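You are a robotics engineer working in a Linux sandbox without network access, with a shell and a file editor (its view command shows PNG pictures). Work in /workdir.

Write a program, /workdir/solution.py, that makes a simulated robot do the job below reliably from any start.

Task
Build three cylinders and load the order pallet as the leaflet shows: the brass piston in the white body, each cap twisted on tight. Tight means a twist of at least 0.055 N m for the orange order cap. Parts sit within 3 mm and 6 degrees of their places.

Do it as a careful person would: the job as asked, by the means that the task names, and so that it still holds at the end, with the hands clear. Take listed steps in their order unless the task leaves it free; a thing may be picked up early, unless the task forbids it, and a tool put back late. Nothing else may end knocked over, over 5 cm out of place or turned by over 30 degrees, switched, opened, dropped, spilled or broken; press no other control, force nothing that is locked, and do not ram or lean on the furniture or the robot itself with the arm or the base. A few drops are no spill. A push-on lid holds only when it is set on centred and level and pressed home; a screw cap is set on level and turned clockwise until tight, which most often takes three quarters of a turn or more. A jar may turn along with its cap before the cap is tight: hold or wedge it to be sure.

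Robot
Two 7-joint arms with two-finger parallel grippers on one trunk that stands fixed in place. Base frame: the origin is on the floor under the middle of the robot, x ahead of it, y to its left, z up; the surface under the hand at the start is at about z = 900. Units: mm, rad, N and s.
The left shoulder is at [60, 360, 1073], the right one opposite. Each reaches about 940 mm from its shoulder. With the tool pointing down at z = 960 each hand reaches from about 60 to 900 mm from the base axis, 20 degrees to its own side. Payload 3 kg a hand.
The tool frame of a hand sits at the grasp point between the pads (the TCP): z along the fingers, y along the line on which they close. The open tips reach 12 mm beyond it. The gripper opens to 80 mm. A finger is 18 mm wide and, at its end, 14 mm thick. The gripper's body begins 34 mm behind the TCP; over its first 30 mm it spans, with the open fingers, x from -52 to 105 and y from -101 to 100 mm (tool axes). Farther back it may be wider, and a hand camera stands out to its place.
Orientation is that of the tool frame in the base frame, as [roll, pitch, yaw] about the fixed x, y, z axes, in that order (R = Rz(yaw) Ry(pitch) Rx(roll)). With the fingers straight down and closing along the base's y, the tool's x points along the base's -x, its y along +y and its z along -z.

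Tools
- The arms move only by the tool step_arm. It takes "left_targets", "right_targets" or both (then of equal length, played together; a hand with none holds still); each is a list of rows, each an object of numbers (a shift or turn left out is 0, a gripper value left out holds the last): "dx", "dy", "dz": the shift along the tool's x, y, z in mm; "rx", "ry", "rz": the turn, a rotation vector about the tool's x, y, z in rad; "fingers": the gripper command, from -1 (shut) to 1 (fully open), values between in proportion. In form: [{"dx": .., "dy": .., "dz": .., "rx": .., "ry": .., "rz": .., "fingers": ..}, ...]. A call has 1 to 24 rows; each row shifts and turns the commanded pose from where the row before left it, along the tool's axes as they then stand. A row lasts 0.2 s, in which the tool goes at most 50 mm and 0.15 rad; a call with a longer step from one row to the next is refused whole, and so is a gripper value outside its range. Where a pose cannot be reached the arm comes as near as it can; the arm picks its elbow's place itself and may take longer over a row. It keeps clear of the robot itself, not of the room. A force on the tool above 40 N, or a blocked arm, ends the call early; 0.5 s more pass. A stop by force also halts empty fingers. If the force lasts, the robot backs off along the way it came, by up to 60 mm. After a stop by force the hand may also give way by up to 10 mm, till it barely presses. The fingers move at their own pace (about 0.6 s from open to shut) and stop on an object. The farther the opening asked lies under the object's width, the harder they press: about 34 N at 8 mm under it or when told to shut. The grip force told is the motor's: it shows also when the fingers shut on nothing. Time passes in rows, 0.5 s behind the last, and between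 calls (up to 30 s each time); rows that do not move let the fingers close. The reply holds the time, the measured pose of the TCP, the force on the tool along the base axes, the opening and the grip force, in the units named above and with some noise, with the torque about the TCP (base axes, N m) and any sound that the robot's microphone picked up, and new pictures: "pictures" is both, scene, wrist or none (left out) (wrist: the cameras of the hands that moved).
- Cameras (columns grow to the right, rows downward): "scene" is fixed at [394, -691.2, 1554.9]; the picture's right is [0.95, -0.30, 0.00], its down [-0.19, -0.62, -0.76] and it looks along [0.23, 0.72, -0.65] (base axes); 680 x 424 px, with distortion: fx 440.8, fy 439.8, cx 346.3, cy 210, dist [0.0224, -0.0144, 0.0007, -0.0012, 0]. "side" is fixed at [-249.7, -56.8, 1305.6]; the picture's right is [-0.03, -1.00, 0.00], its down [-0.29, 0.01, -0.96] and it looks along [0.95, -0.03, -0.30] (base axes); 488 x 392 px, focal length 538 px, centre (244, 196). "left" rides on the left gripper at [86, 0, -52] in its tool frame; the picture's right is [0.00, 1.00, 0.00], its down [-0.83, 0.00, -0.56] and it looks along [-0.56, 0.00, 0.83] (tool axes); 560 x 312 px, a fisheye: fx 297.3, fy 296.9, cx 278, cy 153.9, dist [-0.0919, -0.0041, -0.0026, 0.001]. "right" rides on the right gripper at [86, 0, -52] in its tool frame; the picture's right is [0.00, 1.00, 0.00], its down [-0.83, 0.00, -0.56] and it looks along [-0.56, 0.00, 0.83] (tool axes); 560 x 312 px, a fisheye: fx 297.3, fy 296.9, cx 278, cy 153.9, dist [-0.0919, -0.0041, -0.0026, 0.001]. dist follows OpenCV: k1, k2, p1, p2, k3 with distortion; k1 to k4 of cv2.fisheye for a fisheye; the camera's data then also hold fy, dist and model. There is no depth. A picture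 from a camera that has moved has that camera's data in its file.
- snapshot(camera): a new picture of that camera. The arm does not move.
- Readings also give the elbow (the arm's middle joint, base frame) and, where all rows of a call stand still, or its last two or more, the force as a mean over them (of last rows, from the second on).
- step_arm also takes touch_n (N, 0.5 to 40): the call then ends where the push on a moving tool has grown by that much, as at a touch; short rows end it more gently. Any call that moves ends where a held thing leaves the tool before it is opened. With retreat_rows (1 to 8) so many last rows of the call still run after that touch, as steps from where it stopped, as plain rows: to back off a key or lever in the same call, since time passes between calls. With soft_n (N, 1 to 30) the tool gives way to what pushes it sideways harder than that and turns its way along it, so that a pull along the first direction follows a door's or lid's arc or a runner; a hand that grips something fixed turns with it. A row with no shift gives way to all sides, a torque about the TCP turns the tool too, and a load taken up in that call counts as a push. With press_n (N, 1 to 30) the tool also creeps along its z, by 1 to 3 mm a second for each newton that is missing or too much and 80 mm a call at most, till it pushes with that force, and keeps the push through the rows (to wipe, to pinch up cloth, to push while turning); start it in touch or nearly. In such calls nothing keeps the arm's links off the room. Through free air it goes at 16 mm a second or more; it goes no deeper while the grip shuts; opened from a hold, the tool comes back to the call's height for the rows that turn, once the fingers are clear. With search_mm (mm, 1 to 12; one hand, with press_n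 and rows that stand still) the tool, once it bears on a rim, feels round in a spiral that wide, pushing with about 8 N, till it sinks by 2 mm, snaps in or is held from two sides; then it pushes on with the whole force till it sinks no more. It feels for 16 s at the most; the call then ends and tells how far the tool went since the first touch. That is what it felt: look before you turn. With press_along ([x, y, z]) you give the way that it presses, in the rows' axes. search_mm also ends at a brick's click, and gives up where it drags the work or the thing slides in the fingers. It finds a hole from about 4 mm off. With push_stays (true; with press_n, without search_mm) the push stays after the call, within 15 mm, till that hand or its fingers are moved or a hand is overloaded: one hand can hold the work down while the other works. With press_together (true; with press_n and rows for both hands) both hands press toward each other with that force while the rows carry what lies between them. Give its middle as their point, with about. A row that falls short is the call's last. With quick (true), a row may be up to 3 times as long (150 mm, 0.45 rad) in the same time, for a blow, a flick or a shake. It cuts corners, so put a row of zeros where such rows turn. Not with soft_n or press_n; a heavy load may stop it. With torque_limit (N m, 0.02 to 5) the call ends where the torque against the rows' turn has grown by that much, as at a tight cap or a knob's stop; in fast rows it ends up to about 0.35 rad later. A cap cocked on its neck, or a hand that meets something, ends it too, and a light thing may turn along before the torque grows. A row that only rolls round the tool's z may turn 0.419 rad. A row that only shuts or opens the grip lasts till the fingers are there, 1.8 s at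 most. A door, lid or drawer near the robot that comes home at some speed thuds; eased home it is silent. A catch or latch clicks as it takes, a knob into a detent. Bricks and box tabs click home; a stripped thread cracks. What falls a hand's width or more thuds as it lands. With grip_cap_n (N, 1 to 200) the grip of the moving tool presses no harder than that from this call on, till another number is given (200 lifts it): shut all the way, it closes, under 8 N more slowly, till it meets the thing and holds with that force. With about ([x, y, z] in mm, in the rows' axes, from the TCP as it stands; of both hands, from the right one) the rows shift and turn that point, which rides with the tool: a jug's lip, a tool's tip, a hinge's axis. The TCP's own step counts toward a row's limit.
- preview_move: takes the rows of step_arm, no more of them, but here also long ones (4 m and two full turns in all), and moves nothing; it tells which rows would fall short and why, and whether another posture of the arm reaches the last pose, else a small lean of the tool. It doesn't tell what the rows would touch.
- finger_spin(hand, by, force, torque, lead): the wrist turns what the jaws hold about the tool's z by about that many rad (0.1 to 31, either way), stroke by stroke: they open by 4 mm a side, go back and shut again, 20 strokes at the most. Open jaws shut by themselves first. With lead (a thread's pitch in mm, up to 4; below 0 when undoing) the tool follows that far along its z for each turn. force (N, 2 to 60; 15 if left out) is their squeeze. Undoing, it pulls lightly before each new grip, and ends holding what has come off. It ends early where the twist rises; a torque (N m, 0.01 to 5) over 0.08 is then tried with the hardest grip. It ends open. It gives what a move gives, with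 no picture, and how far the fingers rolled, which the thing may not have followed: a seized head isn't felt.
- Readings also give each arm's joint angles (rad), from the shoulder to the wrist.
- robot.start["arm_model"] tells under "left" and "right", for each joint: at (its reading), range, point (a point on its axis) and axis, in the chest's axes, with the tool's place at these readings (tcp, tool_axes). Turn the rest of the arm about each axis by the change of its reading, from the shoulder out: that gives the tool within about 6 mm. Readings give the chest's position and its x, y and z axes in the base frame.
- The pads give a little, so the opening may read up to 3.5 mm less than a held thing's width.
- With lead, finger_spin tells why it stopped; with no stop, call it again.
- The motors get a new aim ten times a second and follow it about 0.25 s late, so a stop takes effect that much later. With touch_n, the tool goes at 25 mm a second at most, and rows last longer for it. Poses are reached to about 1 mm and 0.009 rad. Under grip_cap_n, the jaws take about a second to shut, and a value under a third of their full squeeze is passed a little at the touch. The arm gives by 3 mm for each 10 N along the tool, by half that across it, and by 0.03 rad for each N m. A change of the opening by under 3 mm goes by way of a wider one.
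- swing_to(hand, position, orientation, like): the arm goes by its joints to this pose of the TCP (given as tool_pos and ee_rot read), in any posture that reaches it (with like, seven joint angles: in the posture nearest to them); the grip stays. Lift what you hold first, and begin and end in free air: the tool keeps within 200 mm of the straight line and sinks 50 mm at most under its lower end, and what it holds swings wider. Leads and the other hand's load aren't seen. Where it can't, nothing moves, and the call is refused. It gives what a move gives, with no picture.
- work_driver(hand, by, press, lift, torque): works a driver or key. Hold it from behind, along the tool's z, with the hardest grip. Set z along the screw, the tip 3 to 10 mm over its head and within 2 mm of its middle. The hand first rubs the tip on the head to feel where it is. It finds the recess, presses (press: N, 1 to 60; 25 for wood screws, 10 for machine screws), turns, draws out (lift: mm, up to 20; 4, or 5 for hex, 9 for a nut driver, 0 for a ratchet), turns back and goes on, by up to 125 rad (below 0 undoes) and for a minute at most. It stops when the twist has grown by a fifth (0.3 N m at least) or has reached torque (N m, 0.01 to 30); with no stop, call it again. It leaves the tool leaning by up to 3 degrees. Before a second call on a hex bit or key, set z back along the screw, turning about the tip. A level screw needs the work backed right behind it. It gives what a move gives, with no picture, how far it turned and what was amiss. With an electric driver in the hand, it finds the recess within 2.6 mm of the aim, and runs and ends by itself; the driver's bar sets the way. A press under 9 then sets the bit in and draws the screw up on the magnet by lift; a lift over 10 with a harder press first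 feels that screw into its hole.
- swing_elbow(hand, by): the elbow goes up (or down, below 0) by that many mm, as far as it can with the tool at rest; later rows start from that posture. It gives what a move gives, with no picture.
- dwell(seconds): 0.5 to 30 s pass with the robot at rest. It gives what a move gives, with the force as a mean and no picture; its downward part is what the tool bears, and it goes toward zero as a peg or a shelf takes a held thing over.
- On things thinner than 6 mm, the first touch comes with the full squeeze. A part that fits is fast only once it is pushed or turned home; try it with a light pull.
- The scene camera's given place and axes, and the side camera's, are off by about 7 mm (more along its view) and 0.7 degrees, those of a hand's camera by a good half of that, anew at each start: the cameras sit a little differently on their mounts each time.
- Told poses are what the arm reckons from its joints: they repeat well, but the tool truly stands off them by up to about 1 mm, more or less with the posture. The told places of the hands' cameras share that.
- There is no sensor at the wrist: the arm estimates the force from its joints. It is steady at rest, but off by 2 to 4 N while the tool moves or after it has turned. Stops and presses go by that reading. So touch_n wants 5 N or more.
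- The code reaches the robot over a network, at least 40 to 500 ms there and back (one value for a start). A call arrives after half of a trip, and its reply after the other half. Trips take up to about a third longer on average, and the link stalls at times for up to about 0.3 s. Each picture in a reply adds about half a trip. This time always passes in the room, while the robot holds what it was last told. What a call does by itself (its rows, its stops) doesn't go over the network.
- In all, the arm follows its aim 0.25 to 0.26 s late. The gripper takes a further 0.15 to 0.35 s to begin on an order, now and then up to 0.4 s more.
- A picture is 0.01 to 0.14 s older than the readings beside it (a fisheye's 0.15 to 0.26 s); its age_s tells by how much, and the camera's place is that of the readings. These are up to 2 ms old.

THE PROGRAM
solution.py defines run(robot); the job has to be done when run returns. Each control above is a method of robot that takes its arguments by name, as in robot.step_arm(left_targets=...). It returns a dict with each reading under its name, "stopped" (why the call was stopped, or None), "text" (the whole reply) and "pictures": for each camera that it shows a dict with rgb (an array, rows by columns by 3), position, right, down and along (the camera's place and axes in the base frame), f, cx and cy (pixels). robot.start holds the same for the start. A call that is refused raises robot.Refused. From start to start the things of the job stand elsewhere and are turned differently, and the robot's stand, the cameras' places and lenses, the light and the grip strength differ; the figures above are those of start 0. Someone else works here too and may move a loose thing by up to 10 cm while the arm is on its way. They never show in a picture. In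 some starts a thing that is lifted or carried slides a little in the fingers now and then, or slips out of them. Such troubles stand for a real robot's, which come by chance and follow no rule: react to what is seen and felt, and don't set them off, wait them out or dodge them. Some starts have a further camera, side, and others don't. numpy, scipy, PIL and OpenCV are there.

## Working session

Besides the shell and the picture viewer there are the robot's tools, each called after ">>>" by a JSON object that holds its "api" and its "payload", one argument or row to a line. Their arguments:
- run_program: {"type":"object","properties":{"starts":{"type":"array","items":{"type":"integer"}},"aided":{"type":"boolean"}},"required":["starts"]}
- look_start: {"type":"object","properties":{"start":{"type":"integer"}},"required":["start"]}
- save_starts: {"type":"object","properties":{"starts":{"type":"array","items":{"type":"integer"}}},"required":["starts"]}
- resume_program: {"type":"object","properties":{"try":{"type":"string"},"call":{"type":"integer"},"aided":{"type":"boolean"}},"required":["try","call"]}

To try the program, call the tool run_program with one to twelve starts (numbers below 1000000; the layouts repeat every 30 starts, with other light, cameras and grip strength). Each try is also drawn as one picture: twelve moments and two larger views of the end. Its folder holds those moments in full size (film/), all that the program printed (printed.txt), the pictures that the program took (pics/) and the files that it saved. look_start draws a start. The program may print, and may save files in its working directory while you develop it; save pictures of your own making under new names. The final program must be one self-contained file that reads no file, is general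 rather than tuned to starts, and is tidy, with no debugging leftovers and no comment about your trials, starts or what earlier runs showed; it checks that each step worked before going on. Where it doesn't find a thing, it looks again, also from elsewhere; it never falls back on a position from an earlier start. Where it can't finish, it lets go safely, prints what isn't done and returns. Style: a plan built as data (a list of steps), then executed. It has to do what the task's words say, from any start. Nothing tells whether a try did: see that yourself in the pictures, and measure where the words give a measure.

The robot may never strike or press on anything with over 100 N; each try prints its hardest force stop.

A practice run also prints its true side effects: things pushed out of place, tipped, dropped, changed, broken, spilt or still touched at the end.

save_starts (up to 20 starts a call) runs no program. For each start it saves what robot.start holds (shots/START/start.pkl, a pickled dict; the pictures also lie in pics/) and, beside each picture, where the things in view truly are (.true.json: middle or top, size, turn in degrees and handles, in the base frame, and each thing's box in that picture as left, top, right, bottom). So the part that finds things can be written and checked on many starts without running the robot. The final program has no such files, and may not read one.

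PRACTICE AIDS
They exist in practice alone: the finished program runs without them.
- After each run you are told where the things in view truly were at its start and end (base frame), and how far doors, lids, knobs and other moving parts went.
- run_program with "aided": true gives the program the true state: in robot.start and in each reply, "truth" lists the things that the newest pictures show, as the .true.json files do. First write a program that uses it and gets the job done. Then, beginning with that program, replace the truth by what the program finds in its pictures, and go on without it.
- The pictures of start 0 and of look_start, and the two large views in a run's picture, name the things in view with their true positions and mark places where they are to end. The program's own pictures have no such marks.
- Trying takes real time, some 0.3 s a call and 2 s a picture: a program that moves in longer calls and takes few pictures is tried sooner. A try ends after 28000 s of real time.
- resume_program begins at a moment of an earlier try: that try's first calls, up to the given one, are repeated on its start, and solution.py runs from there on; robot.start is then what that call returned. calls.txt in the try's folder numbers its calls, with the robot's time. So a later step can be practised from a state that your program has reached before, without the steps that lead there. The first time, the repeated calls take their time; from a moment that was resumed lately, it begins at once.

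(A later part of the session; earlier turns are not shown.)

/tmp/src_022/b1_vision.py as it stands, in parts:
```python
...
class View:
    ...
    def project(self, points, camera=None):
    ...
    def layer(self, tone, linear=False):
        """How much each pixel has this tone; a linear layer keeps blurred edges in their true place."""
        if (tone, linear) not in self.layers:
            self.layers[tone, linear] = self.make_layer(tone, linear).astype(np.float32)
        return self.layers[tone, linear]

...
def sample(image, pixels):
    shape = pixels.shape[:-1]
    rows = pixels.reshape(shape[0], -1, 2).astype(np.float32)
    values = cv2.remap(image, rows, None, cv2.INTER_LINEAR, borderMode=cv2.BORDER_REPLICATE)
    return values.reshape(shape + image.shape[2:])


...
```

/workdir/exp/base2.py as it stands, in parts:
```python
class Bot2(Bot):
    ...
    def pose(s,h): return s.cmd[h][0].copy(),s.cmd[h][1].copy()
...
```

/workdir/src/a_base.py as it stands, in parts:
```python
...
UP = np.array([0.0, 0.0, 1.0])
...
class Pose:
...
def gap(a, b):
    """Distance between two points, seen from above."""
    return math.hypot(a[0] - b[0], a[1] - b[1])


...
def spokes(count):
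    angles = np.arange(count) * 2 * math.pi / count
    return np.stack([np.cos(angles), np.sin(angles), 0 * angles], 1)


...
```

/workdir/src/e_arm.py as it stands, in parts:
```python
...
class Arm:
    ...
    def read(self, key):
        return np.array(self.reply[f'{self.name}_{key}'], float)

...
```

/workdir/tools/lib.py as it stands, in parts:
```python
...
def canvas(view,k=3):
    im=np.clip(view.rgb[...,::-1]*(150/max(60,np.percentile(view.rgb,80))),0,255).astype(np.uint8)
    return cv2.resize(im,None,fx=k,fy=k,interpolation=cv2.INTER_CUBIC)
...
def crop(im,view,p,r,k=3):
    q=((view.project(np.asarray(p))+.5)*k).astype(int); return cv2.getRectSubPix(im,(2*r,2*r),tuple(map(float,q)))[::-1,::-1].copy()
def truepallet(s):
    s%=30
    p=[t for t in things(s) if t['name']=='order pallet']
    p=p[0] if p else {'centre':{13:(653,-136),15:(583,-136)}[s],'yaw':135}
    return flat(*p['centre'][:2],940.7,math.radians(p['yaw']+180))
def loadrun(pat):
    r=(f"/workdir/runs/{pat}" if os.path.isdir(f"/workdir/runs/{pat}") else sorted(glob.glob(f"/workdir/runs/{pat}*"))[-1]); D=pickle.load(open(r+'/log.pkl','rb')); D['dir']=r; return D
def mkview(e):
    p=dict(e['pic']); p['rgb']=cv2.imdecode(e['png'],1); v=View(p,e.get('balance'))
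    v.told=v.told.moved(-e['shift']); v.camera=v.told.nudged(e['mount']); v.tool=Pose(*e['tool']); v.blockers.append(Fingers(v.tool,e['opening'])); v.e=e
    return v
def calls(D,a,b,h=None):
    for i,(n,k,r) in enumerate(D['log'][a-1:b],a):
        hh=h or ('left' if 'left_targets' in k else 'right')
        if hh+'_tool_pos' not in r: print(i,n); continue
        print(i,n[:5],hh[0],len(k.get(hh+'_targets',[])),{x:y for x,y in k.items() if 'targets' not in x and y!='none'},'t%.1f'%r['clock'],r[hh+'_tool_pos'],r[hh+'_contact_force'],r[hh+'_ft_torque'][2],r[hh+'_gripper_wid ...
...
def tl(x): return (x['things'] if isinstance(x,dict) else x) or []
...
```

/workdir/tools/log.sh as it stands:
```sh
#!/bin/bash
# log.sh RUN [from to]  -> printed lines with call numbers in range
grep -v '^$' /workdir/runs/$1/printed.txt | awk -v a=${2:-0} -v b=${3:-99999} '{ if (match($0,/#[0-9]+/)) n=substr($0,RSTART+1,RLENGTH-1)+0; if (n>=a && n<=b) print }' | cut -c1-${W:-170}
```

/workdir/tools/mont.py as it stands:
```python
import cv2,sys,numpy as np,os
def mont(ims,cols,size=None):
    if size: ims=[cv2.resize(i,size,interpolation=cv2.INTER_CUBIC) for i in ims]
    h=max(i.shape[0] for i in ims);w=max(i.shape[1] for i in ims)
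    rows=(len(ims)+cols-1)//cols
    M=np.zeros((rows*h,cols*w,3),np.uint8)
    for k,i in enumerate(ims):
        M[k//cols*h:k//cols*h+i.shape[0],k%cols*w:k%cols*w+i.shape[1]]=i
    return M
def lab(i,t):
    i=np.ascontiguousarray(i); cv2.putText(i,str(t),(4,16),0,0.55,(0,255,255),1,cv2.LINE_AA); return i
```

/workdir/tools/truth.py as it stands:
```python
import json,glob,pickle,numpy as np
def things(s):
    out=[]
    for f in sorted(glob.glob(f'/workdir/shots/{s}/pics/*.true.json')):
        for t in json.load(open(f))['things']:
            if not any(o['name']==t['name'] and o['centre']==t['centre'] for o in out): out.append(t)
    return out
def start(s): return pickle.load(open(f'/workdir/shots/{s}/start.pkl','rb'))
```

```bash
cd /workdir && ls runs | sed 's/_start.*//' | sort | uniq -c | tail -14; grep -H -E "^setback" runs/02[2-4]*/printed.txt runs/01[5-9]*/printed.txt | cut -c1-190 | grep -v "024_start13"
```

```text
      1 011
      1 012
      1 013
      2 014
      2 015
      1 016
      1 017
      8 018
      1 019
      1 020
      1 021
      8 022
      4 023
     12 024
runs/022_start10/printed.txt:setback, load the cap (green pocket): stopped in row 5 (left hand): the held thing left the tool; the commanded pose is now the measured one
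runs/022_start19/printed.txt:setback, load the spring (white pocket): the spring is not where it was seen
runs/022_start2/printed.txt:setback, calibrate the cameras: no camera could be calibrated
runs/022_start2/printed.txt:setback, load the green body (green pocket): the green body is not where it was seen
runs/022_start2/printed.txt:setback, load the spring (green pocket): out of reach
runs/022_start2/printed.txt:setback, load the spring (green pocket): it found no way there; nothing moved
runs/022_start2/printed.txt:setback, load the spring (green pocket): it found no way there; nothing moved
runs/022_start2/printed.txt:setback, load the spring (green pocket): out of reach
runs/022_start2/printed.txt:setback, load the spring (green pocket): it found no way there; nothing moved
runs/022_start2/printed.txt:setback, load the spring (green pocket): it found no way there; nothing moved
runs/022_start2/printed.txt:setback, load the spring (green pocket): out of reach
runs/022_start2/printed.txt:setback, load the spring (green pocket): the arm did not get there
runs/022_start2/printed.txt:setback, load the spring (green pocket): it found no way there; nothing moved
runs/022_start2/printed.txt:setback, load the spring (green pocket): it found no way there; nothing moved
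runs/022_start2/printed.txt:setback, load the spring (green pocket): out of reach
runs/022_start2/printed.txt:setback, load the spring (green pocket): it found no way there; nothing moved
runs/022_start2/printed.txt:setback, tighten the cap (white pocket): the cap is not seated in its body
runs/022_start2/printed.txt:setback, tighten the cap (white pocket): the cap is not where it was seen
runs/022_start2/printed.txt:setback, tighten the cap (white pocket): the cap is not where it was seen
runs/022_start2/printed.txt:setback, tighten the cap (white pocket): the cap is not where it was seen
runs/022_start2/printed.txt:setback, tighten the cap (white pocket): the cap is not where it was seen
runs/022_start2/printed.txt:setback, tighten the cap (white pocket): the cap is not where it was seen
runs/022_start2/printed.txt:setback, tighten the cap (white pocket): the cap is not where it was seen
runs/022_start2/printed.txt:setback, tighten the cap (white pocket): the cap is not where it was seen
runs/022_start2/printed.txt:setback, tighten the cap (white pocket): the cap is not where it was seen
runs/022_start2/printed.txt:setback, tighten the cap (white pocket): the cap is not where it was seen
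runs/022_start2/printed.txt:setback, tighten the cap (white pocket): the cap is not where it was seen
runs/022_start2/printed.txt:setback, tighten the cap (white pocket): the cap is not where it was seen
runs/022_start23/printed.txt:setback, load the spring (green pocket): the spring does not go in
runs/022_start26/printed.txt:setback, calibrate the cameras: the pallet has moved
runs/022_start26/printed.txt:setback, calibrate the cameras: the pallet has moved
runs/022_start26/printed.txt:setback, calibrate the cameras: the pallet has moved
runs/022_start26/printed.txt:setback, calibrate the cameras: the pallet has moved
runs/022_start26/printed.txt:setback, calibrate the cameras: the pallet has moved
runs/022_start26/printed.txt:setback, calibrate the cameras: no camera could be calibrated
runs/022_start26/printed.txt:setback, calibrate the cameras: no camera could be calibrated
runs/022_start26/printed.txt:setback, calibrate the cameras: no camera could be calibrated
runs/022_start26/printed.txt:setback, calibrate the cameras: no camera could be calibrated
runs/022_start26/printed.txt:setback, calibrate the cameras: no camera could be calibrated
runs/022_start26/printed.txt:setback, calibrate the cameras: no camera could be calibrated
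runs/022_start26/printed.txt:setback, calibrate the cameras: no camera could be calibrated
runs/023_start1/printed.txt:setback, load the white body (white pocket): the white body has slid in the fingers
runs/023_start1/printed.txt:setback, load the cap (white pocket): the cap has turned in the fingers
runs/023_start2/printed.txt:setback, load the cap (green pocket): stopped in row 4 (left hand): the force on the tool passed its limit at 40 N (the readings are from after the stop); the com
runs/023_start2/printed.txt:setback, load the cap (green pocket): stopped in row 9 (left hand): the force on the tool passed its limit at 40 N (the readings are from after the stop); the com
runs/023_start2/printed.txt:setback, load the cap (green pocket): the arm did not get there
runs/023_start2/printed.txt:setback, load the cap (green pocket): the cap is not where it was seen
runs/023_start2/printed.txt:setback, load the cap (green pocket): no cap is in sight and in reach
runs/023_start2/printed.txt:setback, load the cap (green pocket): no cap is in sight and in reach
runs/023_start2/printed.txt:setback, load the cap (green pocket): no cap is in sight and in reach
runs/023_start2/printed.txt:setback, load the cap (green pocket): no cap is in sight and in reach
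runs/023_start2/printed.txt:setback, load the cap (green pocket): no cap is in sight and in reach
runs/023_start2/printed.txt:setback, load the cap (green pocket): no cap is in sight and in reach
runs/023_start2/printed.txt:setback, load the cap (green pocket): no cap is in sight and in reach
runs/023_start2/printed.txt:setback, load the cap (green pocket): no cap is in sight and in reach
runs/023_start26/printed.txt:setback, load the spring (white pocket): the spring is not where it was seen
runs/023_start26/printed.txt:setback, load the spring (white pocket): the spring has slid in the fingers
runs/023_start42/printed.txt:setback, load the spring (white pocket): the spring has turned in the fingers
runs/023_start42/printed.txt:setback, load the spring (white pocket): the spring has turned in the fingers
runs/023_start42/printed.txt:setback, load the spring (white pocket): the spring has turned in the fingers
runs/023_start42/printed.txt:setback, load the spring (white pocket): the spring has turned in the fingers
runs/023_start42/printed.txt:setback, load the spring (white pocket): the spring has turned in the fingers
runs/024_start6/printed.txt:setback, tighten the cap (white pocket): the fingers have slipped on the cap
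runs/024_start6/printed.txt:setback, tighten the cap (green pocket): the fingers have slipped on the cap
runs/015_start0/printed.txt:setback, load the cap (blue pocket): the cap has to be gripped in another way
runs/015_start0/printed.txt:setback, load the cap (blue pocket): stopped in row 9 (right hand): the held thing left the tool; the commanded pose is now the measured one
runs/015_start0/printed.txt:setback, tighten the cap (blue pocket): the cap does not lie flat on its body
runs/015_start0/printed.txt:setback, tighten the cap (blue pocket): the cap does not lie flat on its body
runs/015_start0/printed.txt:setback, tighten the cap (blue pocket): the cap does not lie flat on its body
runs/015_start0/printed.txt:setback, load the cap (white pocket): the cap has to be gripped in another way
runs/015_start0/printed.txt:setback, tighten the cap (white pocket): the cap does not lie flat on its body
runs/015_start0/printed.txt:setback, tighten the cap (white pocket): the cap does not lie flat on its body
runs/015_start0/printed.txt:setback, tighten the cap (white pocket): the cap does not lie flat on its body
runs/015_start0/printed.txt:setback, tighten the cap (white pocket): the cap does not lie flat on its body
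runs/015_start0/printed.txt:setback, tighten the cap (white pocket): stopped in row 5 (right hand): the force on the tool passed its limit at 40 N (the readings are from after the stop); the
runs/015_start0/printed.txt:setback, tighten the cap (green pocket): the cap does not lie flat on its body
runs/015_start0/printed.txt:setback, tighten the cap (green pocket): the cap does not lie flat on its body
runs/015_start0/printed.txt:setback, tighten the cap (green pocket): the cap does not lie flat on its body
runs/015_start0/printed.txt:setback, tighten the cap (green pocket): the cap does not lie flat on its body
runs/015_start0/printed.txt:setback, tighten the cap (green pocket): the cap does not lie flat on its body
runs/015_start0/printed.txt:setback, tighten the cap (green pocket): the cap does not lie flat on its body
runs/015_start3/printed.txt:setback, load the cap (blue pocket): the cap has to be gripped in another way
runs/015_start3/printed.txt:setback, load the cap (blue pocket): the cap has to be gripped in another way
runs/015_start3/printed.txt:setback, load the cap (blue pocket): the cap has to be gripped in another way
runs/015_start3/printed.txt:setback, tighten the cap (white pocket): stopped in row 6 (left hand): the force on the tool passed its limit at 40 N (the readings are from after the stop); the 
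runs/018_start15/printed.txt:setback, load the cap (blue pocket): the cap has to be gripped in another way
runs/018_start15/printed.txt:setback, tighten the cap (blue pocket): the cap could not be gripped
runs/018_start19/printed.txt:setback, load the spring (green pocket): the spring is not where it was seen
runs/018_start19/printed.txt:setback, load the spring (green pocket): the spring is not where it was seen
runs/018_start19/printed.txt:setback, load the spring (green pocket): the spring is not where it was seen
runs/018_start19/printed.txt:setback, load the spring (green pocket): the spring is not where it was seen
runs/018_start19/printed.txt:setback, load the spring (green pocket): the spring is not where it was seen
runs/018_start19/printed.txt:setback, load the spring (green pocket): the spring is not where it was seen
runs/018_start19/printed.txt:setback, load the spring (green pocket): the spring is not where it was seen
runs/018_start19/printed.txt:setback, load the spring (green pocket): the spring is not where it was seen
runs/018_start19/printed.txt:setback, load the cap (blue pocket): the cap has slipped out
runs/018_start19/printed.txt:setback, load the cap (blue pocket): the cap is not where it was seen
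runs/018_start19/printed.txt:setback, load the cap (blue pocket): the cap has to be gripped in another way
runs/018_start19/printed.txt:setback, load the cap (blue pocket): the cap is not where it was seen
runs/018_start2/printed.txt:setback, load the spring (green pocket): the arm did not get there
runs/018_start2/printed.txt:setback, load the spring (green pocket): the arm did not get there
runs/018_start2/printed.txt:setback, load the spring (green pocket): the arm did not get there
runs/018_start2/printed.txt:setback, load the spring (green pocket): the arm did not get there
runs/018_start2/printed.txt:setback, load the spring (green pocket): the arm did not get there
runs/018_start2/printed.txt:setback, load the spring (green pocket): the arm did not get there
runs/018_start2/printed.txt:setback, load the spring (green pocket): the arm did not get there
runs/018_start2/printed.txt:setback, load the spring (green pocket): the arm did not get there
runs/018_start26/printed.txt:setback, load the spring (green pocket): stopped in row 3 (right hand): the force on the tool passed its limit at 40 N (the readings are from after the stop); th
runs/018_start26/printed.txt:setback, load the spring (green pocket): the spring is not where it was seen
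runs/018_start26/printed.txt:setback, load the spring (green pocket): the spring is not where it was seen
runs/018_start26/printed.txt:setback, load the cap (green pocket): the cap is not where it was seen
runs/018_start8/printed.txt:setback, load the spring (blue pocket): stopped in row 8 (left hand): the held thing left the tool; the commanded pose is now the measured one
runs/018_start8/printed.txt:setback, load the spring (green pocket): the spring has to be gripped in another way
runs/018_start8/printed.txt:setback, tighten the cap (white pocket): the pallet is not where it was
runs/018_start8/printed.txt:setback, tighten the cap (white pocket): the pallet is not where it was
runs/018_start8/printed.txt:setback, load the cap (green pocket): the cap has to be gripped in another way
```

```bash
cd /workdir && W=200 tools/log.sh 024_start5 296 312;  W=200 tools/log.sh 024_start6 240 345 | cut -c1-150; cat > /tmp/t.py <<'E'
exec(open('/workdir/tools/lib.py').read())
D=loadrun('024_start5')
calls(D,298,306)
print(D['log'][303][2]['text'][:1500])
E
python3 /tmp/t.py
```

```text
#296   feel_down: short 6.5 err [ 0.17 -0.39] F [-1.6 -2.3 -0.5]
#298   eased z 973.9 F [-0.8 -1.3  1.4]
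#299   feel_down: short 6.4 err [ 0.1 -0. ] F [ 0.4 -1.1  1.7]
#300   feel_down: short 6.5 err [-0.92 -0.04] F [-0.8 -1.4  1.1]
#302   feel_down: short -0.0 err [-0.27  0.14] F [ 1.4  1.8 -0.4]
#303   grip_cap: right pulls 6 w38.2 h-124 p-0.00 z 970.9
   #304 stopped: stopped in row 4 (right hand): the force on the tool passed its limit at 40 N (the readings are from after the
#306   twist: 0.11 z 969.1 w38.2 F [-8.5 -4.6 27.1]
#308   twist: 0.03 z 969.1 w38.2 F [-5.5 -3.6 30.1]
#310   twist: 0.03 z 969.0 w38.2 F [-8.1 -5.4 28.4]
#312   twist: 0.06 z 969.0 w38.2 F [-7.6 -6.1 28.1]
#240   twist: -0.03 z 971.4 w38.3 F [-2.  -6.7 27. ]
#242   twist: 0.14 z 971.4 w38.3 F [-1.9 -6.4 27.8]
#244   twist: 0.16 z 971.3 w38.3 F [-4.5 -5.9 26.8]
#246   twist: 0.11 z 971.4 w38.3 F [-6.3 -8.2 28.7]
#247   eased z 972.0 F [ 0.9 -2.2  0.5]
#249   tighten: True [ 0.09  0.11 -0.03  0.14  0.16  0.11] T black [485, -111] y162 t0 z[942, 956] | blue [484, -112] y160 t0 z[934, 959] | red [485, 
#249 t630 pick> right cap at [  59.57 -153.13    3.9 ] cost 2.2 h-15 p-0.00 open 46
#250   measure: v104 0.96 [ 481.68 -252.07  904.3 ] lean 0  T orange [481, -251] y-137 t0 z[904, 912]
#251   measure: v105 0.89 [ 481.56 -251.56  904.3 ] lean 0  T orange [481, -251] y-137 t0 z[904, 912]
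#253   feel_down: short -0.8 err [0.65 0.71] F [-0.4  1.   0.3]
#254   pick: w38.3 held [-0.6  0.  16.3] ax [0.4  0.09] sh0.00
#256   feel_down: short 0.1 err [0.21 0.29] F [ 0.  -0.3  0.6]
#257   feel_down: short 6.1 err [0.17 0.25] F [ 2.2 -0.7 -0.5]
#258   feel_down: short 5.9 err [-0.52 -0.2 ] F [-1.1  0.9  0.1]
#259   gauge: v106 aside 0.4 held [-0.91  0.27 16.19] ax [0.4  0.09] sh0.97 w38.3
#260   measure_mouth: v107 pallet [548.79 -97.06] -46.19 sh0.93 body [ 0.22 -0.44] sh0.76 h0 p-0.01
#261   feel_down: short -0.7 err [0.94 0.19] F [-0.3 -0.7  0.8]
#262   feel_down: short 0.2 err [0.59 0.15] F [-0.1 -0.5  1.2]
#264   place: v108 T white [529, -160] y79 t0 z[934, 957] | brass [529, -160] y114 t0 z[937, 958] | black [529, -160] y51 t0 z[942, 956] | orange [529
#264   measure_mouth: v108 pallet [548.8 -96.9] -46.14 sh0.95 body [0. 0.] sh0.20 h0 p-0.01
#264   evidence: v108 cap white 0.96
#266   measure_mouth: v109 pallet [549.09 -96.23] -46.28 sh0.97 body [0. 0.] sh0.20 h-124 p-0.00
#268   feel_down: short 6.3 err [-0.77 -0.21] F [-0.6  1.   1.9]
#269   feel_down: short 6.3 err [-0.02  0.16] F [ 0.5 -0.6  0.8]
#271   eased z 974.3 F [ 0.4 -0.4  2.2]
#272   feel_down: short 6.4 err [-0.15 -0.27] F [-0.1 -0.3  0.6]
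#273   feel_down: short 6.3 err [-0.1   0.74] F [0.3 0.3 1.1]
#275   feel_down: short -0.3 err [-0.07 -0.49] F [ 1.  -0.9  0.9]
#276   grip_cap: right pulls 6 w38.9 h-125 p-0.00 z 970.8
#279   twist: 0.03 z 967.1 w39.2 F [-2.2 -3.  25. ]
#281   twist: 0.06 z 958.1 w39.2 F [-1.3 -4.5 17. ]
#282   eased z 958.2 F [ 4.2 -1.3  2. ]
#282   tighten raised the fingers have slipped on the cap
setback, tighten the cap (white pocket): the fingers have slipped on the cap
#288   measure_mouth: v112 pallet [548.97 -95.55] -46.50 sh0.98 body [0. 0.] sh0.20 h-125 p-0.00
#290   feel_down: short 6.1 err [ 0.33 -0.01] F [0.4 0.  1.8]
#291   feel_down: short 6.1 err [-0.2  0.1] F [0.8 0.  1.6]
#293   feel_down: short -0.3 err [ 0.19 -0.43] F [ 0.2 -0.6  0.7]
#294   grip_cap: right pulls 6 w38.6 h-125 p0.00 z 970.6
#297   twist: 0.15 z 968.9 w38.6 F [-3.3 -6.5 27.1]
#299   twist: 0.10 z 969.0 w38.3 F [-2.7 -9.3 28.3]
#301   twist: 0.12 z 968.8 w38.3 F [ -2.8 -10.1  30. ]
#303   twist: 0.12 z 969.2 w38.3 F [-1.1 -6.6 29.4]
#305   twist: 0.05 z 969.1 w38.3 F [-4.8 -8.3 28.5]
#306   eased z 970.2 F [ 0.7 -4.7  2.2]
#308   tighten: True [0.03 0.15 0.1  0.12 0.12 0.05] T white [530, -155] y14 t0 z[934, 957] | brass [530, -155] y54 t0 z[937, 958] | black [530, -155]
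#308 t769 pick> right cap at [ -36.01 -140.26    3.9 ] cost 4.0 h34 p-0.00 open 54
#309   measure: v115 0.96 [ 423.22 -174.84  904.3 ] lean 0  T orange [423, -174] y45 t0 z[904, 912]
#310   measure: v116 0.96 [ 422.94 -174.91  904.3 ] lean 0  T orange [423, -174] y45 t0 z[904, 912]
#312   feel_down: short 0.4 err [-0.08  0.47] F [ 0.   0.4 -0.5]
#313   pick: w38.3 held [ 0.08  0.   18.4 ] ax [0.   0.09] sh0.00
#315   feel_down: short 0.2 err [-0.28 -0.42] F [ 0.9 -1.8 -0.4]
#316   feel_down: short 6.1 err [-0.   -0.25] F [-0.3  1.1 -1.3]
#317   feel_down: short 6.1 err [ 0.07 -0.17] F [-0.3  0.4  0.2]
#318   gauge: v117 aside 0.8 held [ 0.89  0.13 18.5 ] ax [0.   0.09] sh0.97 w38.3
#319   measure_mouth: v118 pallet [550.11 -93.12] -47.36 sh0.95 body [ 0.23 -0.15] sh0.92 h4 p0.00
#320   feel_down: short 0.2 err [0.08 0.51] F [0.  0.2 2.3]
#321   feel_down: short 1.9 err [-0.07 -0.2 ] F [-0.7  0.5  3.1]
#323   place: v119 T green [615, -79] y-93 t0 z[934, 959] | red [615, -79] y162 t0 z[937, 958] | black [616, -78] y-51 t0 z[942, 956] | orange [615, -
#323   measure_mouth: v119 pallet [550.05 -93.26] -47.41 sh1.00 body [-0.35 -0.06] sh0.35 h4 p0.01
#323   evidence: v119 cap green 0.93
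#325   measure_mouth: v120 pallet [550.49 -92.38] -47.47 sh0.99 body [0. 0.] sh0.20 h-115 p0.00
#327   feel_down: short 5.7 err [0.12 1.42] F [0.5 0.  1.8]
#328   feel_down: short 5.8 err [ 0.26 -0.32] F [ 0.7 -1.4  0.5]
#330   feel_down: short 0.1 err [-0.1  -0.34] F [1.1 0.6 1.2]
#331   grip_cap: right pulls 8 w38.6 h-115 p-0.00 z 974.2
#334   twist: 0.15 z 970.0 w39.2 F [-1. -2. 26.]
#336   twist: 0.02 z 965.6 w39.2 F [-0.6 -2.2 19. ]
#337   eased z 965.8 F [1.1 0.5 1.4]
#337   tighten raised the fingers have slipped on the cap
setback, tighten the cap (green pocket): the fingers have slipped on the cap
#343   measure_mouth: v123 pallet [549.95 -91.49] -46.98 sh0.98 body [-0. -0.] sh0.30 h-115 p-0.00
#345   feel_down: short 5.4 err [0.65 0.08] F [-0.8 -0.3  2.3]
298 step_ r 5 {'press_n': 1, 'press_along': [-0.004999979166692709, -0.0035926009533262765, 0.9999810465337444]} t674.2 [566.4, -126.3, 973.9] [-0.8, -1.3, 1.4] -0.22 0.0 26.2 
299 step_ r 5 {'touch_n': 6} t675.7 [566.0, -127.0, 974.2] [0.4, -1.1, 1.7] -0.13 0.0 26.5 stopped in row 4 (
300 step_ r 8 {'touch_n': 6} t677.5 [565.1, -127.4, 974.3] [-0.8, -1.4, 1.1] 0.16 0.0 26.5 stopped in row 5 (
301 step_ r 4 {'pictures': 'wrist'} t679.0 [566.6, -127.3, 981.6] [-0.4, 0.5, -0.6] 0.0 54.1 0.0 
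302 step_ r 5 {'touch_n': 6} t680.8 [564.7, -127.4, 970.8] [1.4, 1.8, -0.4] 0.04 54.1 0.2 
303 step_ r 1 {} t682.6 [564.7, -127.4, 970.9] [1.4, 2.1, -0.1] 0.19 38.2 33.3 
304 step_ r 5 {'press_n': 28, 'press_along': [-1.0499183494418899e-07, -0.00024171397897171728, 0.9999999707871703]} t684.0 [566.1, -126.8, 969.5] [1.9, -3.2, 1.4] 0.15 38.2 34.2 stopped in row 4 (
305 step_ r 3 {'press_n': 28, 'press_along': [-0.0069999428334733904, -0.0015926138966497055, 0.9999742318586534]} t685.2 [566.3, -126.8, 969.1] [-7.4, -4.9, 26.0] 0.18 38.2 33.6 
306 dwell r 0 {'seconds': 1.5} t687.4 [566.5, -126.8, 969.1] [-8.5, -4.6, 27.1] 0.07 38.2 34.2 
clock: 684.0
left_tool_pos: [397.3, 398.6, 1223.9]
left_ee_rot: [3.14, 0.0, -3.14]
left_contact_force: [1.1, -0.6, -1.9]
left_mean force: [1.48, -0.64, -2.04]
left_ft_torque: [0.31, 0.19, -0.05]
left_gripper_width: 16.4
left_grip_force: 0.0
left_joint angles: [0.297, -0.723, -0.281, 2.307, -0.187, 1.539, 0.091]
left_elbow: [-76.0, 426.2, 1362.0]
right_tool_pos: [566.1, -126.8, 969.5]
right_ee_rot: [3.14, -0.007, 0.177]
right_contact_force: [1.9, -3.2, 1.4]
right_mean force: [-1.82, -0.8, 14.67]
right_ft_torque: [0.22, -0.14, 0.15]
right_gripper_width: 38.2
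right_grip_force: 34.2
right_joint angles: [-0.274, 0.197, 0.721, 2.157, -0.18, 0.836, -2.759]
right_elbow: [193.0, -340.8, 1371.0]
right joints allow a turn about the tool's z of: [4.887, -1.396]
chest position: [-0.0, -0.1, 1073.0]
chest axes: [[1.0, 0.0, 0.0], [0.0, 1.0, 0.0], [0.0, 0.0, 1.0]]
stops so far: 1, the hardest at 40 N
stopped in row 4 (right hand): the force on the tool passed its limit at 40 N (the readings are from after the stop); the commanded pose is now the measured one
```

```bash
cd /workdir && ls runs/024_start6; cat > /tmp/t.py <<'E'
exec(open('/workdir/tools/lib.py').read())
D=loadrun('024_start6')
calls(D,228,247); calls(D,272,284); calls(D,292,306); calls(D,327,338)
E
python3 /tmp/t.py | sed 's/.press_along.: \[[^]]*\]//' | cut -c1-150
```

```text
calls.txt
film
film.png
log.pkl
pics
printed.txt
solution.py
228 step_ r 1 {} t593.1 [483.0, -117.8, 989.5] [-2.8, 9.0, -3.5] 0.25 0.0 17.3 
229 step_ r 13 {'touch_n': 6} t596.2 [483.0, -117.7, 976.5] [-0.6, 0.0, -0.7] 0.1 0.0 17.7 stopped in row 12 
230 step_ r 7 {'touch_n': 6} t598.0 [483.0, -117.2, 976.6] [-0.1, 0.1, 0.2] -0.09 0.0 17.2 stopped in row 5 (
231 step_ r 4 {'pictures': 'wrist'} t599.5 [483.7, -117.1, 984.6] [0.3, -0.6, 0.0] -0.13 54.0 0.0 
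232 step_ r 5 {'touch_n': 6} t601.3 [484.9, -116.1, 973.3] [-0.4, 0.4, 0.8] 0.09 54.0 0.1 
233 step_ r 1 {} t603.0 [484.9, -116.2, 973.2] [-0.2, -0.6, 0.3] 0.09 38.6 21.8 
234 step_ r 5 {'press_n': 28, } t604.7 [485.3, -115.7, 971.4] [-5.5, -4.9, 26.8] 0.11 38.6 21.8 
235 step_ r 3 {'press_n': 28, } t606.0 [486.6, -116.5, 971.5] [-1.8, -5.5, 26.1] 0.17 38.6 21.8 
236 dwell r 0 {'seconds': 1.5} t608.2 [486.7, -116.4, 971.5] [-1.7, -5.2, 26.4] 0.08 38.6 21.5 
237 step_ r 3 {'press_n': 28, } t609.5 [487.2, -117.4, 971.7] [-2.9, -7.5, 28.2] 0.21 38.3 22.0 
238 dwell r 0 {'seconds': 1.5} t611.6 [487.4, -117.3, 971.7] [-1.5, -7.8, 28.2] 0.1 38.3 22.4 
239 step_ r 3 {'press_n': 28, } t613.1 [486.8, -116.5, 971.4] [-2.7, -7.2, 27.5] 0.06 38.3 21.9 
240 dwell r 0 {'seconds': 1.5} t615.3 [487.1, -116.3, 971.4] [-2.0, -6.7, 27.0] 0.09 38.3 22.0 
241 step_ r 3 {'press_n': 28, } t616.6 [486.1, -117.2, 971.4] [-3.0, -7.2, 28.5] 0.3 38.3 21.9 
242 dwell r 0 {'seconds': 1.5} t618.8 [486.4, -117.0, 971.4] [-1.9, -6.4, 27.8] 0.16 38.3 21.9 
243 step_ r 3 {'press_n': 28, } t620.1 [486.0, -116.4, 971.3] [-5.3, -8.3, 27.5] 0.32 38.3 21.9 
244 dwell r 0 {'seconds': 1.5} t622.2 [486.3, -116.5, 971.3] [-4.5, -5.9, 26.8] 0.16 38.3 22.7 
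245 step_ r 3 {'press_n': 28, } t623.5 [484.9, -116.8, 971.4] [-7.1, -8.0, 29.4] 0.25 38.3 22.3 
246 dwell r 0 {'seconds': 1.5} t625.7 [485.3, -116.8, 971.4] [-6.3, -8.2, 28.7] 0.14 38.3 22.4 
247 step_ r 5 {'press_n': 1, } t627.4 [484.6, -116.2, 972.0] [0.9, -2.2, 0.5] 0.07 38.3 21.8 
272 step_ r 6 {'touch_n': 6} t696.5 [530.3, -159.5, 974.3] [-0.1, -0.3, 0.6] -0.01 0.0 16.3 stopped in row 5 (
273 step_ r 8 {'touch_n': 6} t698.4 [530.5, -160.2, 974.2] [0.3, 0.3, 1.1] -0.03 0.0 16.9 stopped in row 5 (
274 step_ r 4 {'pictures': 'wrist'} t699.9 [530.4, -159.9, 981.7] [0.6, 1.4, 0.3] -0.07 54.3 0.0 
275 step_ r 5 {'touch_n': 6} t701.7 [530.1, -159.8, 970.6] [1.0, -0.9, 0.9] 0.1 54.3 0.1 
276 step_ r 1 {} t703.6 [530.2, -159.8, 970.8] [0.9, -0.3, 0.6] 0.12 38.9 22.1 
277 step_ r 5 {'press_n': 28, } t705.3 [531.9, -159.5, 967.8] [-3.8, -3.6, 25.1] 0.07 39.2 21.9 
278 step_ r 3 {'press_n': 28, } t706.6 [532.1, -159.9, 967.1] [-1.6, -3.5, 25.6] 0.07 39.4 21.8 
279 dwell r 0 {'seconds': 1.5} t708.8 [532.2, -160.0, 967.1] [-2.2, -3.0, 25.0] 0.04 39.2 22.1 
280 step_ r 3 {'press_n': 28, } t710.1 [531.7, -160.1, 958.1] [-1.7, -4.6, 17.2] 0.29 39.2 21.8 
281 dwell r 0 {'seconds': 1.5} t712.2 [531.9, -160.0, 958.1] [-1.3, -4.5, 17.0] 0.23 39.2 21.3 
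282 step_ r 5 {'press_n': 1, } t714.0 [531.0, -160.0, 958.2] [4.2, -1.3, 2.0] 0.12 39.2 22.1 
283 step_ r 1 {} t715.3 [530.4, -160.1, 957.1] [-0.1, -0.3, -0.3] 0.13 49.1 0.1 
284 step_ r 2 {} t716.4 [529.2, -160.5, 1004.3] [0.9, -2.1, -1.3] 0.09 49.1 0.0 
292 step_ r 4 {'pictures': 'wrist'} t741.5 [529.6, -158.8, 982.0] [0.5, 0.9, -1.9] -0.08 54.3 0.1 
293 step_ r 5 {'touch_n': 6} t743.4 [529.8, -158.1, 970.6] [0.2, -0.6, 0.7] 0.05 54.3 0.2 
294 step_ r 1 {} t745.4 [529.8, -158.3, 970.6] [0.1, -0.5, 0.5] 0.04 38.6 21.5 
295 step_ r 5 {'press_n': 28, } t747.0 [530.7, -158.5, 969.2] [-6.3, -5.5, 27.2] -0.04 38.6 22.1 
296 step_ r 3 {'press_n': 28, } t748.4 [531.5, -158.8, 968.9] [-3.7, -7.0, 27.7] 0.08 38.6 22.1 
297 dwell r 0 {'seconds': 1.5} t750.6 [531.6, -158.7, 968.9] [-3.3, -6.5, 27.1] -0.07 38.6 21.9 
298 step_ r 3 {'press_n': 28, } t751.9 [532.3, -159.6, 969.0] [-2.5, -9.1, 28.6] 0.1 38.6 21.8 
299 dwell r 0 {'seconds': 1.5} t754.0 [532.4, -159.5, 969.0] [-2.7, -9.3, 28.3] 0.0 38.3 21.8 
300 step_ r 3 {'press_n': 28, } t755.3 [531.8, -160.3, 968.9] [-4.0, -11.3, 29.3] 0.22 38.3 21.5 
301 dwell r 0 {'seconds': 1.5} t757.5 [532.1, -160.2, 968.8] [-2.8, -10.1, 30.0] 0.1 38.3 21.4 
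302 step_ r 3 {'press_n': 28, } t758.8 [531.8, -159.4, 969.1] [-0.6, -5.7, 27.9] 0.14 38.3 21.7 
303 dwell r 0 {'seconds': 1.5} t761.0 [531.9, -159.3, 969.2] [-1.1, -6.6, 29.4] 0.02 38.3 21.8 
304 step_ r 3 {'press_n': 28, } t762.3 [531.2, -159.7, 969.1] [-4.9, -7.7, 28.2] 0.15 38.3 21.2 
305 dwell r 0 {'seconds': 1.5} t764.5 [531.4, -159.6, 969.1] [-4.8, -8.3, 28.5] 0.1 38.3 21.7 
306 step_ r 5 {'press_n': 1, } t766.2 [529.9, -158.3, 970.2] [0.7, -4.7, 2.2] -0.08 38.3 21.8 
327 step_ r 13 {'touch_n': 6} t822.2 [615.6, -79.2, 976.6] [0.5, 0.0, 1.8] 0.09 0.0 17.7 stopped in row 13 
328 step_ r 7 {'touch_n': 6} t823.9 [615.2, -77.5, 976.7] [0.7, -1.4, 0.5] -0.07 0.0 18.0 stopped in row 5 (
329 step_ r 4 {'pictures': 'wrist'} t825.4 [615.3, -78.0, 984.0] [-0.5, -1.0, -0.6] -0.06 53.5 0.0 
330 step_ r 5 {'touch_n': 6} t827.2 [615.1, -76.7, 973.8] [1.1, 0.6, 1.2] 0.03 53.5 0.1 
331 step_ r 1 {} t829.0 [615.2, -76.9, 974.2] [0.2, 0.5, 1.1] -0.02 38.6 21.7 
332 step_ r 5 {'press_n': 28, } t830.7 [615.9, -76.8, 971.0] [-4.5, -4.1, 26.2] 0.01 38.9 21.9 
333 step_ r 3 {'press_n': 28, } t831.9 [616.8, -77.2, 970.0] [-0.4, -2.0, 26.1] 0.05 39.2 21.3 
334 dwell r 0 {'seconds': 1.5} t834.1 [616.8, -77.1, 970.0] [-1.0, -2.0, 26.0] -0.1 39.2 21.6 
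335 step_ r 3 {'press_n': 28, } t835.4 [616.6, -77.6, 965.6] [-1.2, -3.6, 19.7] 0.03 39.2 22.0 
336 dwell r 0 {'seconds': 1.5} t837.6 [616.7, -77.3, 965.6] [-0.6, -2.2, 19.0] 0.01 39.2 21.6 
337 step_ r 5 {'press_n': 1, } t839.3 [615.1, -76.9, 965.8] [1.1, 0.5, 1.4] -0.01 39.2 22.2 
338 step_ r 1 {} t840.6 [615.1, -76.9, 965.8] [0.0, 0.7, 1.1] -0.04 49.1 0.0 
```

```bash
cd /workdir; cat > /tmp/t.py <<'E'
exec(open('/workdir/tools/lib.py').read())
D=loadrun('024_start13')
ims=[]
for v in (104,115,150,163,164,165,168,178,179,180,181,182):
    if v>=len(D['views']): continue
    V=mkview(D['views'][v]); T=[t for t in tl(V.e['truth']) if t['name'].startswith('orange') and t['tilt']>30]
    if not T: continue
    p=np.array([*T[0]['centre'][:2],T[0]['centre'][2]])
    ims.append(lab(crop(canvas(V),V,p,150),'v%d t%d'%(v,T[0]['tilt'])))
cv2.imwrite('/tmp/a.png',mont(ims,4))
E
python3 /tmp/t.py; cat tools/mont.py
```

```text
import cv2,sys,numpy as np,os
def mont(ims,cols,size=None):
    if size: ims=[cv2.resize(i,size,interpolation=cv2.INTER_CUBIC) for i in ims]
    h=max(i.shape[0] for i in ims);w=max(i.shape[1] for i in ims)
    rows=(len(ims)+cols-1)//cols
    M=np.zeros((rows*h,cols*w,3),np.uint8)
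    for k,i in enumerate(ims):
        M[k//cols*h:k//cols*h+i.shape[0],k%cols*w:k%cols*w+i.shape[1]]=i
    return M
def lab(i,t):
    i=np.ascontiguousarray(i); cv2.putText(i,str(t),(4,16),0,0.55,(0,255,255),1,cv2.LINE_AA); return i
```

View /tmp/a.png

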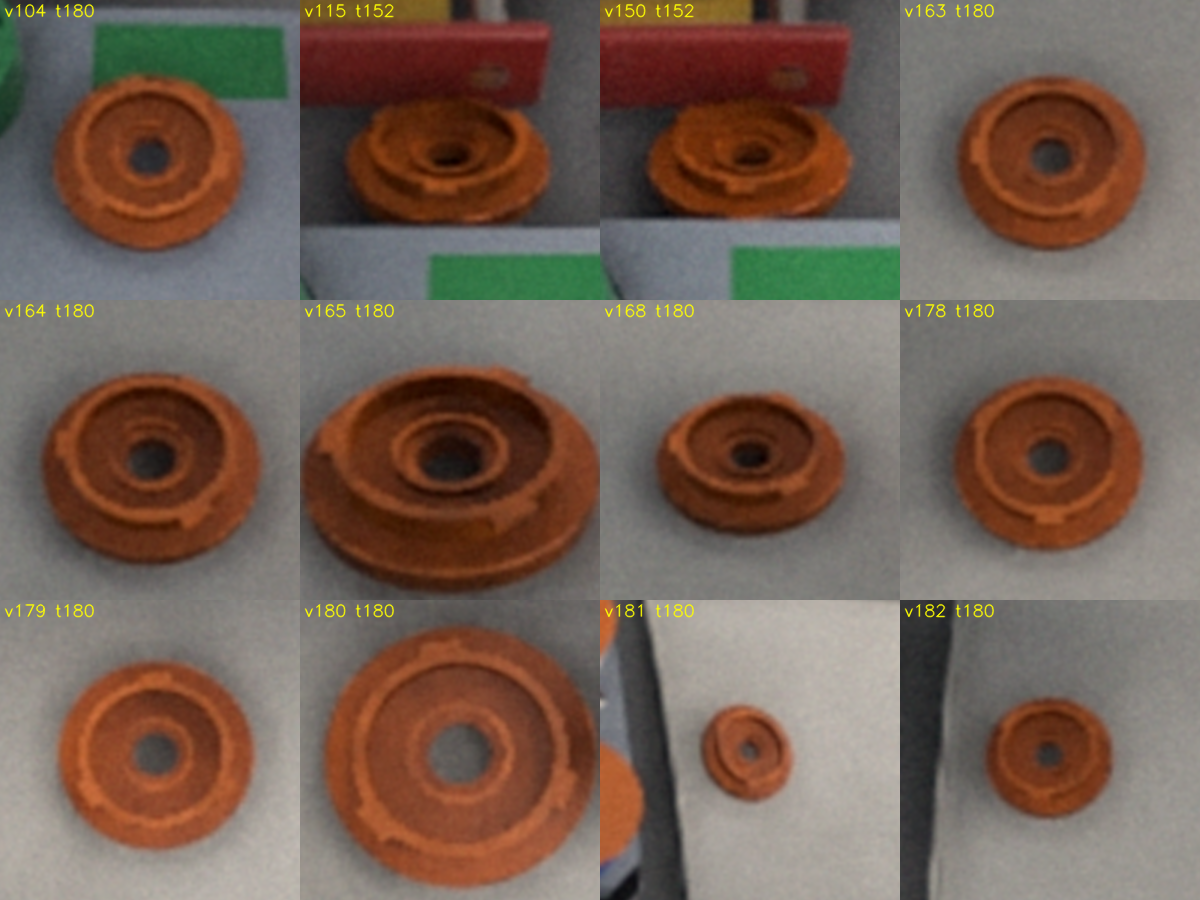

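```bash
cd /workdir && cat > /tmp/t.py <<'E'
exec(open('/workdir/tools/lib.py').read())
import glob
def rib(V,top):
    out=spokes(18); radii=np.arange(8,17.1,1.0)
    P=top+out[:,None]*radii[None,:,None]
    g=sample(V.layer('light'),V.project(P))/2.5
    g=gaussian_filter1d(g,1,axis=0,mode='wrap')
    return np.median(np.ptp(g,axis=1))
up=[];dn=[]
for run in sorted(glob.glob('/workdir/runs/02[34]_*')):
    D=loadrun(os.path.basename(run)); u=[]
    for st in D['state']:
        if st['tag']=='measure' and st['part'][0]=='cap':
            V=mkview(D['views'][st['v']]); pose=Pose(*st['part'][1:]); mid=pose(UP*4.15)
            T=[t for t in tl(V.e['truth']) if t['name'].startswith('orange') and gap(t['centre'],mid)<15]
            inv=bool(T) and T[0]['tilt']>90
            r=rib(V,mid+UP*4); d=np.linalg.norm(V.camera.p-mid)
            (dn if inv else u).append((round(float(r),3),int(d),st['v']))
    print(run[-11:],max(u) if u else None,np.median([x[0] for x in u]) if u else None)
print(sorted(dn))
E
python3 /tmp/t.py
```

```text
/023_start1 (0.026, 117, 124) 0.017
/023_start2 (0.167, 203, 404) 0.033
023_start26 (0.03, 110, 140) 0.026
023_start42 (0.045, 120, 146) 0.031
024_start11 (0.028, 119, 79) 0.0205
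024_start13 (0.039, 116, 90) 0.025
024_start14 (0.034, 127, 90) 0.03
024_start17 (0.037, 119, 66) 0.0315
024_start18 (0.026, 117, 82) 0.02
024_start20 (0.032, 121, 82) 0.028
024_start21 (0.041, 118, 86) 0.026000000000000002
024_start22 (0.036, 116, 84) 0.017
/024_start4 (0.04, 122, 71) 0.022
/024_start5 (0.045, 120, 81) 0.026500000000000003
/024_start6 (0.03, 128, 105) 0.0215
/024_start9 (0.057, 126, 93) 0.0305
[(0.242, 181, 169), (0.245, 118, 152), (0.252, 184, 141), (0.256, 130, 170), (0.275, 182, 115), (0.28, 181, 179), (0.293, 181, 174), (0.296, 184, 150), (0.301, 130, 180), (0.313, 130, 175), (0.315, 186, 183), (0.331, 163, 151), (0.335, 185, 193), (0.355, 185, 188), (0.361, 186, 178), (0.376, 185, 124), (0.376, 186, 163), (0.379, 185, 104), (0.391, 186, 173), (0.394, 158, 189), (0.401, 186, 110), (0.419, 114, 185), (0.423, 114, 190), (0.458, 159, 184), (0.478, 160, 164), (0.484, 114, 165), (0.647, 135, 156), (0.707, 187, 168), (0.719, 110, 112), (0.743, 135, 111), (0.767, 136, 105), (0.773, 135, 106), (0.892, 109, 107), (0.896, 109, 157)]
```

```bash
cd /workdir && cat > /tmp/t.py <<'E'
exec(open('/workdir/tools/lib.py').read())
S=start(0)
for h in ('left','right'):
    m=S['arm_model'][h]
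    for k in m: print(h,k,np.array(m[k]).round(2).tolist())
for s in range(30): print(s,truepallet(s).p[:2],round(math.degrees(truepallet(s).heading)),end=' | ')
E
python3 /tmp/t.py; ls tools exp
```

```text
left at [-0.02, -0.24, 0.07, 1.91, 0.02, 1.47, 0.05]
left range [[-2.86, 2.86], [-1.73, 1.73], [-2.86, 2.86], [0.1, 3.04], [-2.86, 2.86], [-0.58, 3.12], [-3.65, 2.08]]
left point [[60.0, 360.0, 0.0], [60.0, 360.0, 0.0], [-14.9, 358.4, 307.0], [65.1, 354.2, 326.5], [454.7, 334.5, 371.8], [454.7, 334.5, 371.8], [542.7, 330.4, 264.9]]
left axis [[0.0, 0.0, -1.0], [-0.02, 1.0, 0.0], [0.24, 0.01, -0.97], [0.05, 1.0, 0.02], [-0.99, 0.05, 0.1], [0.05, 1.0, 0.0], [-0.0, 0.0, 1.0]]
exp:
base.py
base2.py
d1.py
e1.py
e2.py
e20.py
e3.py
e4.py
e5.py
e6.py
e7.py
e8.py
full.py
tw.py
tw2.py
tw3.py

tools:
build.sh
cal.py
cam.py
ed.py
gv.py
held.py
hov.py
lib.py
log.sh
mont.py
p1.py
p2.py
pecks.py
show.py
stats.py
sum.py
truth.pyTraceback (most recent call last):
  File "/tmp/t.py", line 5, in <module>
    for k in m: print(h,k,np.array(m[k]).round(2).tolist())
                          ~~~~~~~~~~~~~~~~~~~~^^^
numpy._core._exceptions._UFuncOutputCastingError: Cannot cast ufunc 'multiply' output from dtype('float64') to dtype('bool') with casting rule 'same_kind'
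```

```bash
cd /workdir && cat exp/tw3.py | head -30; cat tools/build.sh tools/ed.py; cat > /tmp/t.py <<'E'
exec(open('/workdir/tools/lib.py').read())
for s in range(30): print(s,truepallet(s).p[:2].astype(int).tolist(),round(math.degrees(truepallet(s).heading)),end=' | ')
E
python3 /tmp/t.py
```

```text
def run(robot):
    robot=Logged(robot); arm=Arm(robot,'left')
    def rel():
        T=robot.last['truth']; T=T['things'] if isinstance(T,dict) else T
        return [(t['name'].split()[0],t['yaw']) for t in T if (t['size'][0]<45 and gap(t['centre'],arm.tool.p)<9 and t['name'].split()[0] in('blue','orange'))]
    def pull(n,step,**k):
        arm.rows([{'rz':step}]*n,**k); a=[arm.read('ft_torque')[2]]; F=arm.read('contact_force')
        for s in (0.5,1.0,2):
            arm.reply=robot.dwell(seconds=s); a.append(arm.read('ft_torque')[2])
        print(k,n,step,np.array(a),'twist %.2f'%(a[0]-a[2]),F,arm.read('contact_force')[2],'z',arm.tool.p[2],rel())
    z0=arm.tool.p[2]
    def back(a):
        arm.rows([{}]*5,press_n=1); print('eased',arm.read('contact_force'),arm.tool.p)
        arm.rows([{'fingers':0.3}]); print('opened',arm.tool.p)
        arm.rows([{'rz':-a/8}]*8); arm.rows([{'fingers':-1}])
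    P=dict(press_n=28,push_stays=True)
    arm.rows([{}]*5,**P)
    for i in range(12): pull(3,0.05,**P)
    back(1.8); arm.rows([{}]*5,**P)
    for i in range(6): pull(2,0.14,**P)
    back(1.68); P=dict(press_n=28)
    for i in range(6): pull(5,0.05,**P)
    back(1.5); P=dict(press_n=12,push_stays=True); arm.rows([{}]*5,**P)
    for i in range(6): pull(3,0.05,**P)
    arm.rows([{}]*5,press_n=1); arm.rows([{'fingers':0.3}]); arm.rows([{'dz':-20}]); arm.rows([{'rz':-0.15}]*6)
    for i in range(8): pull(3,0.05)
    dump(robot)
#!/bin/bash
# build.sh [experiment]  -> solution.py
cd /workdir; if [ -z "$1" ]; then cat src/[a-y]*.py > solution.py; else cat src/[a-z]*.py exp/$1.py > solution.py; fi; python3 -c "import solution" && wc -l solution.py
def sub(f,a,b,n=1):
    f='/workdir/src/'+f
    s=open(f).read(); assert s.count(a)>=1,(f,a); open(f,'w').write(s.replace(a,b) if n==0 else s.replace(a,b,n))
def between(f,a,b,new):
    f='/workdir/src/'+f
    s=open(f).read(); i=s.index(a); j=s.index(b,i) if b else len(s); open(f,'w').write(s[:i]+new+s[j:])
0 [618, -30] -45 | 1 [653, -65] -45 | 2 [358, 466] 0 | 3 [408, 366] 0 | 4 [618, -30] -45 | 5 [583, -65] -45 | 6 [547, -101] -45 | 7 [653, -65] -45 | 8 [408, 366] 0 | 9 [689, 41] -45 | 10 [408, 366] 0 | 11 [583, -65] -45 | 12 [653, 6] -45 | 13 [653, -136] -45 | 14 [618, -30] -45 | 15 [583, -136] -45 | 16 [408, 366] 0 | 17 [458, 466] 0 | 18 [618, -30] -45 | 19 [547, -101] -45 | 20 [508, 366] 0 | 21 [408, 366] 0 | 22 [618, -30] -45 | 23 [408, 416] 0 | 24 [618, -101] -45 | 25 [689, -30] -45 | 26 [689, 41] -45 | 27 [458, 416] 0 | 28 [618, -101] -45 | 29 [583, -65] -45 | 
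```

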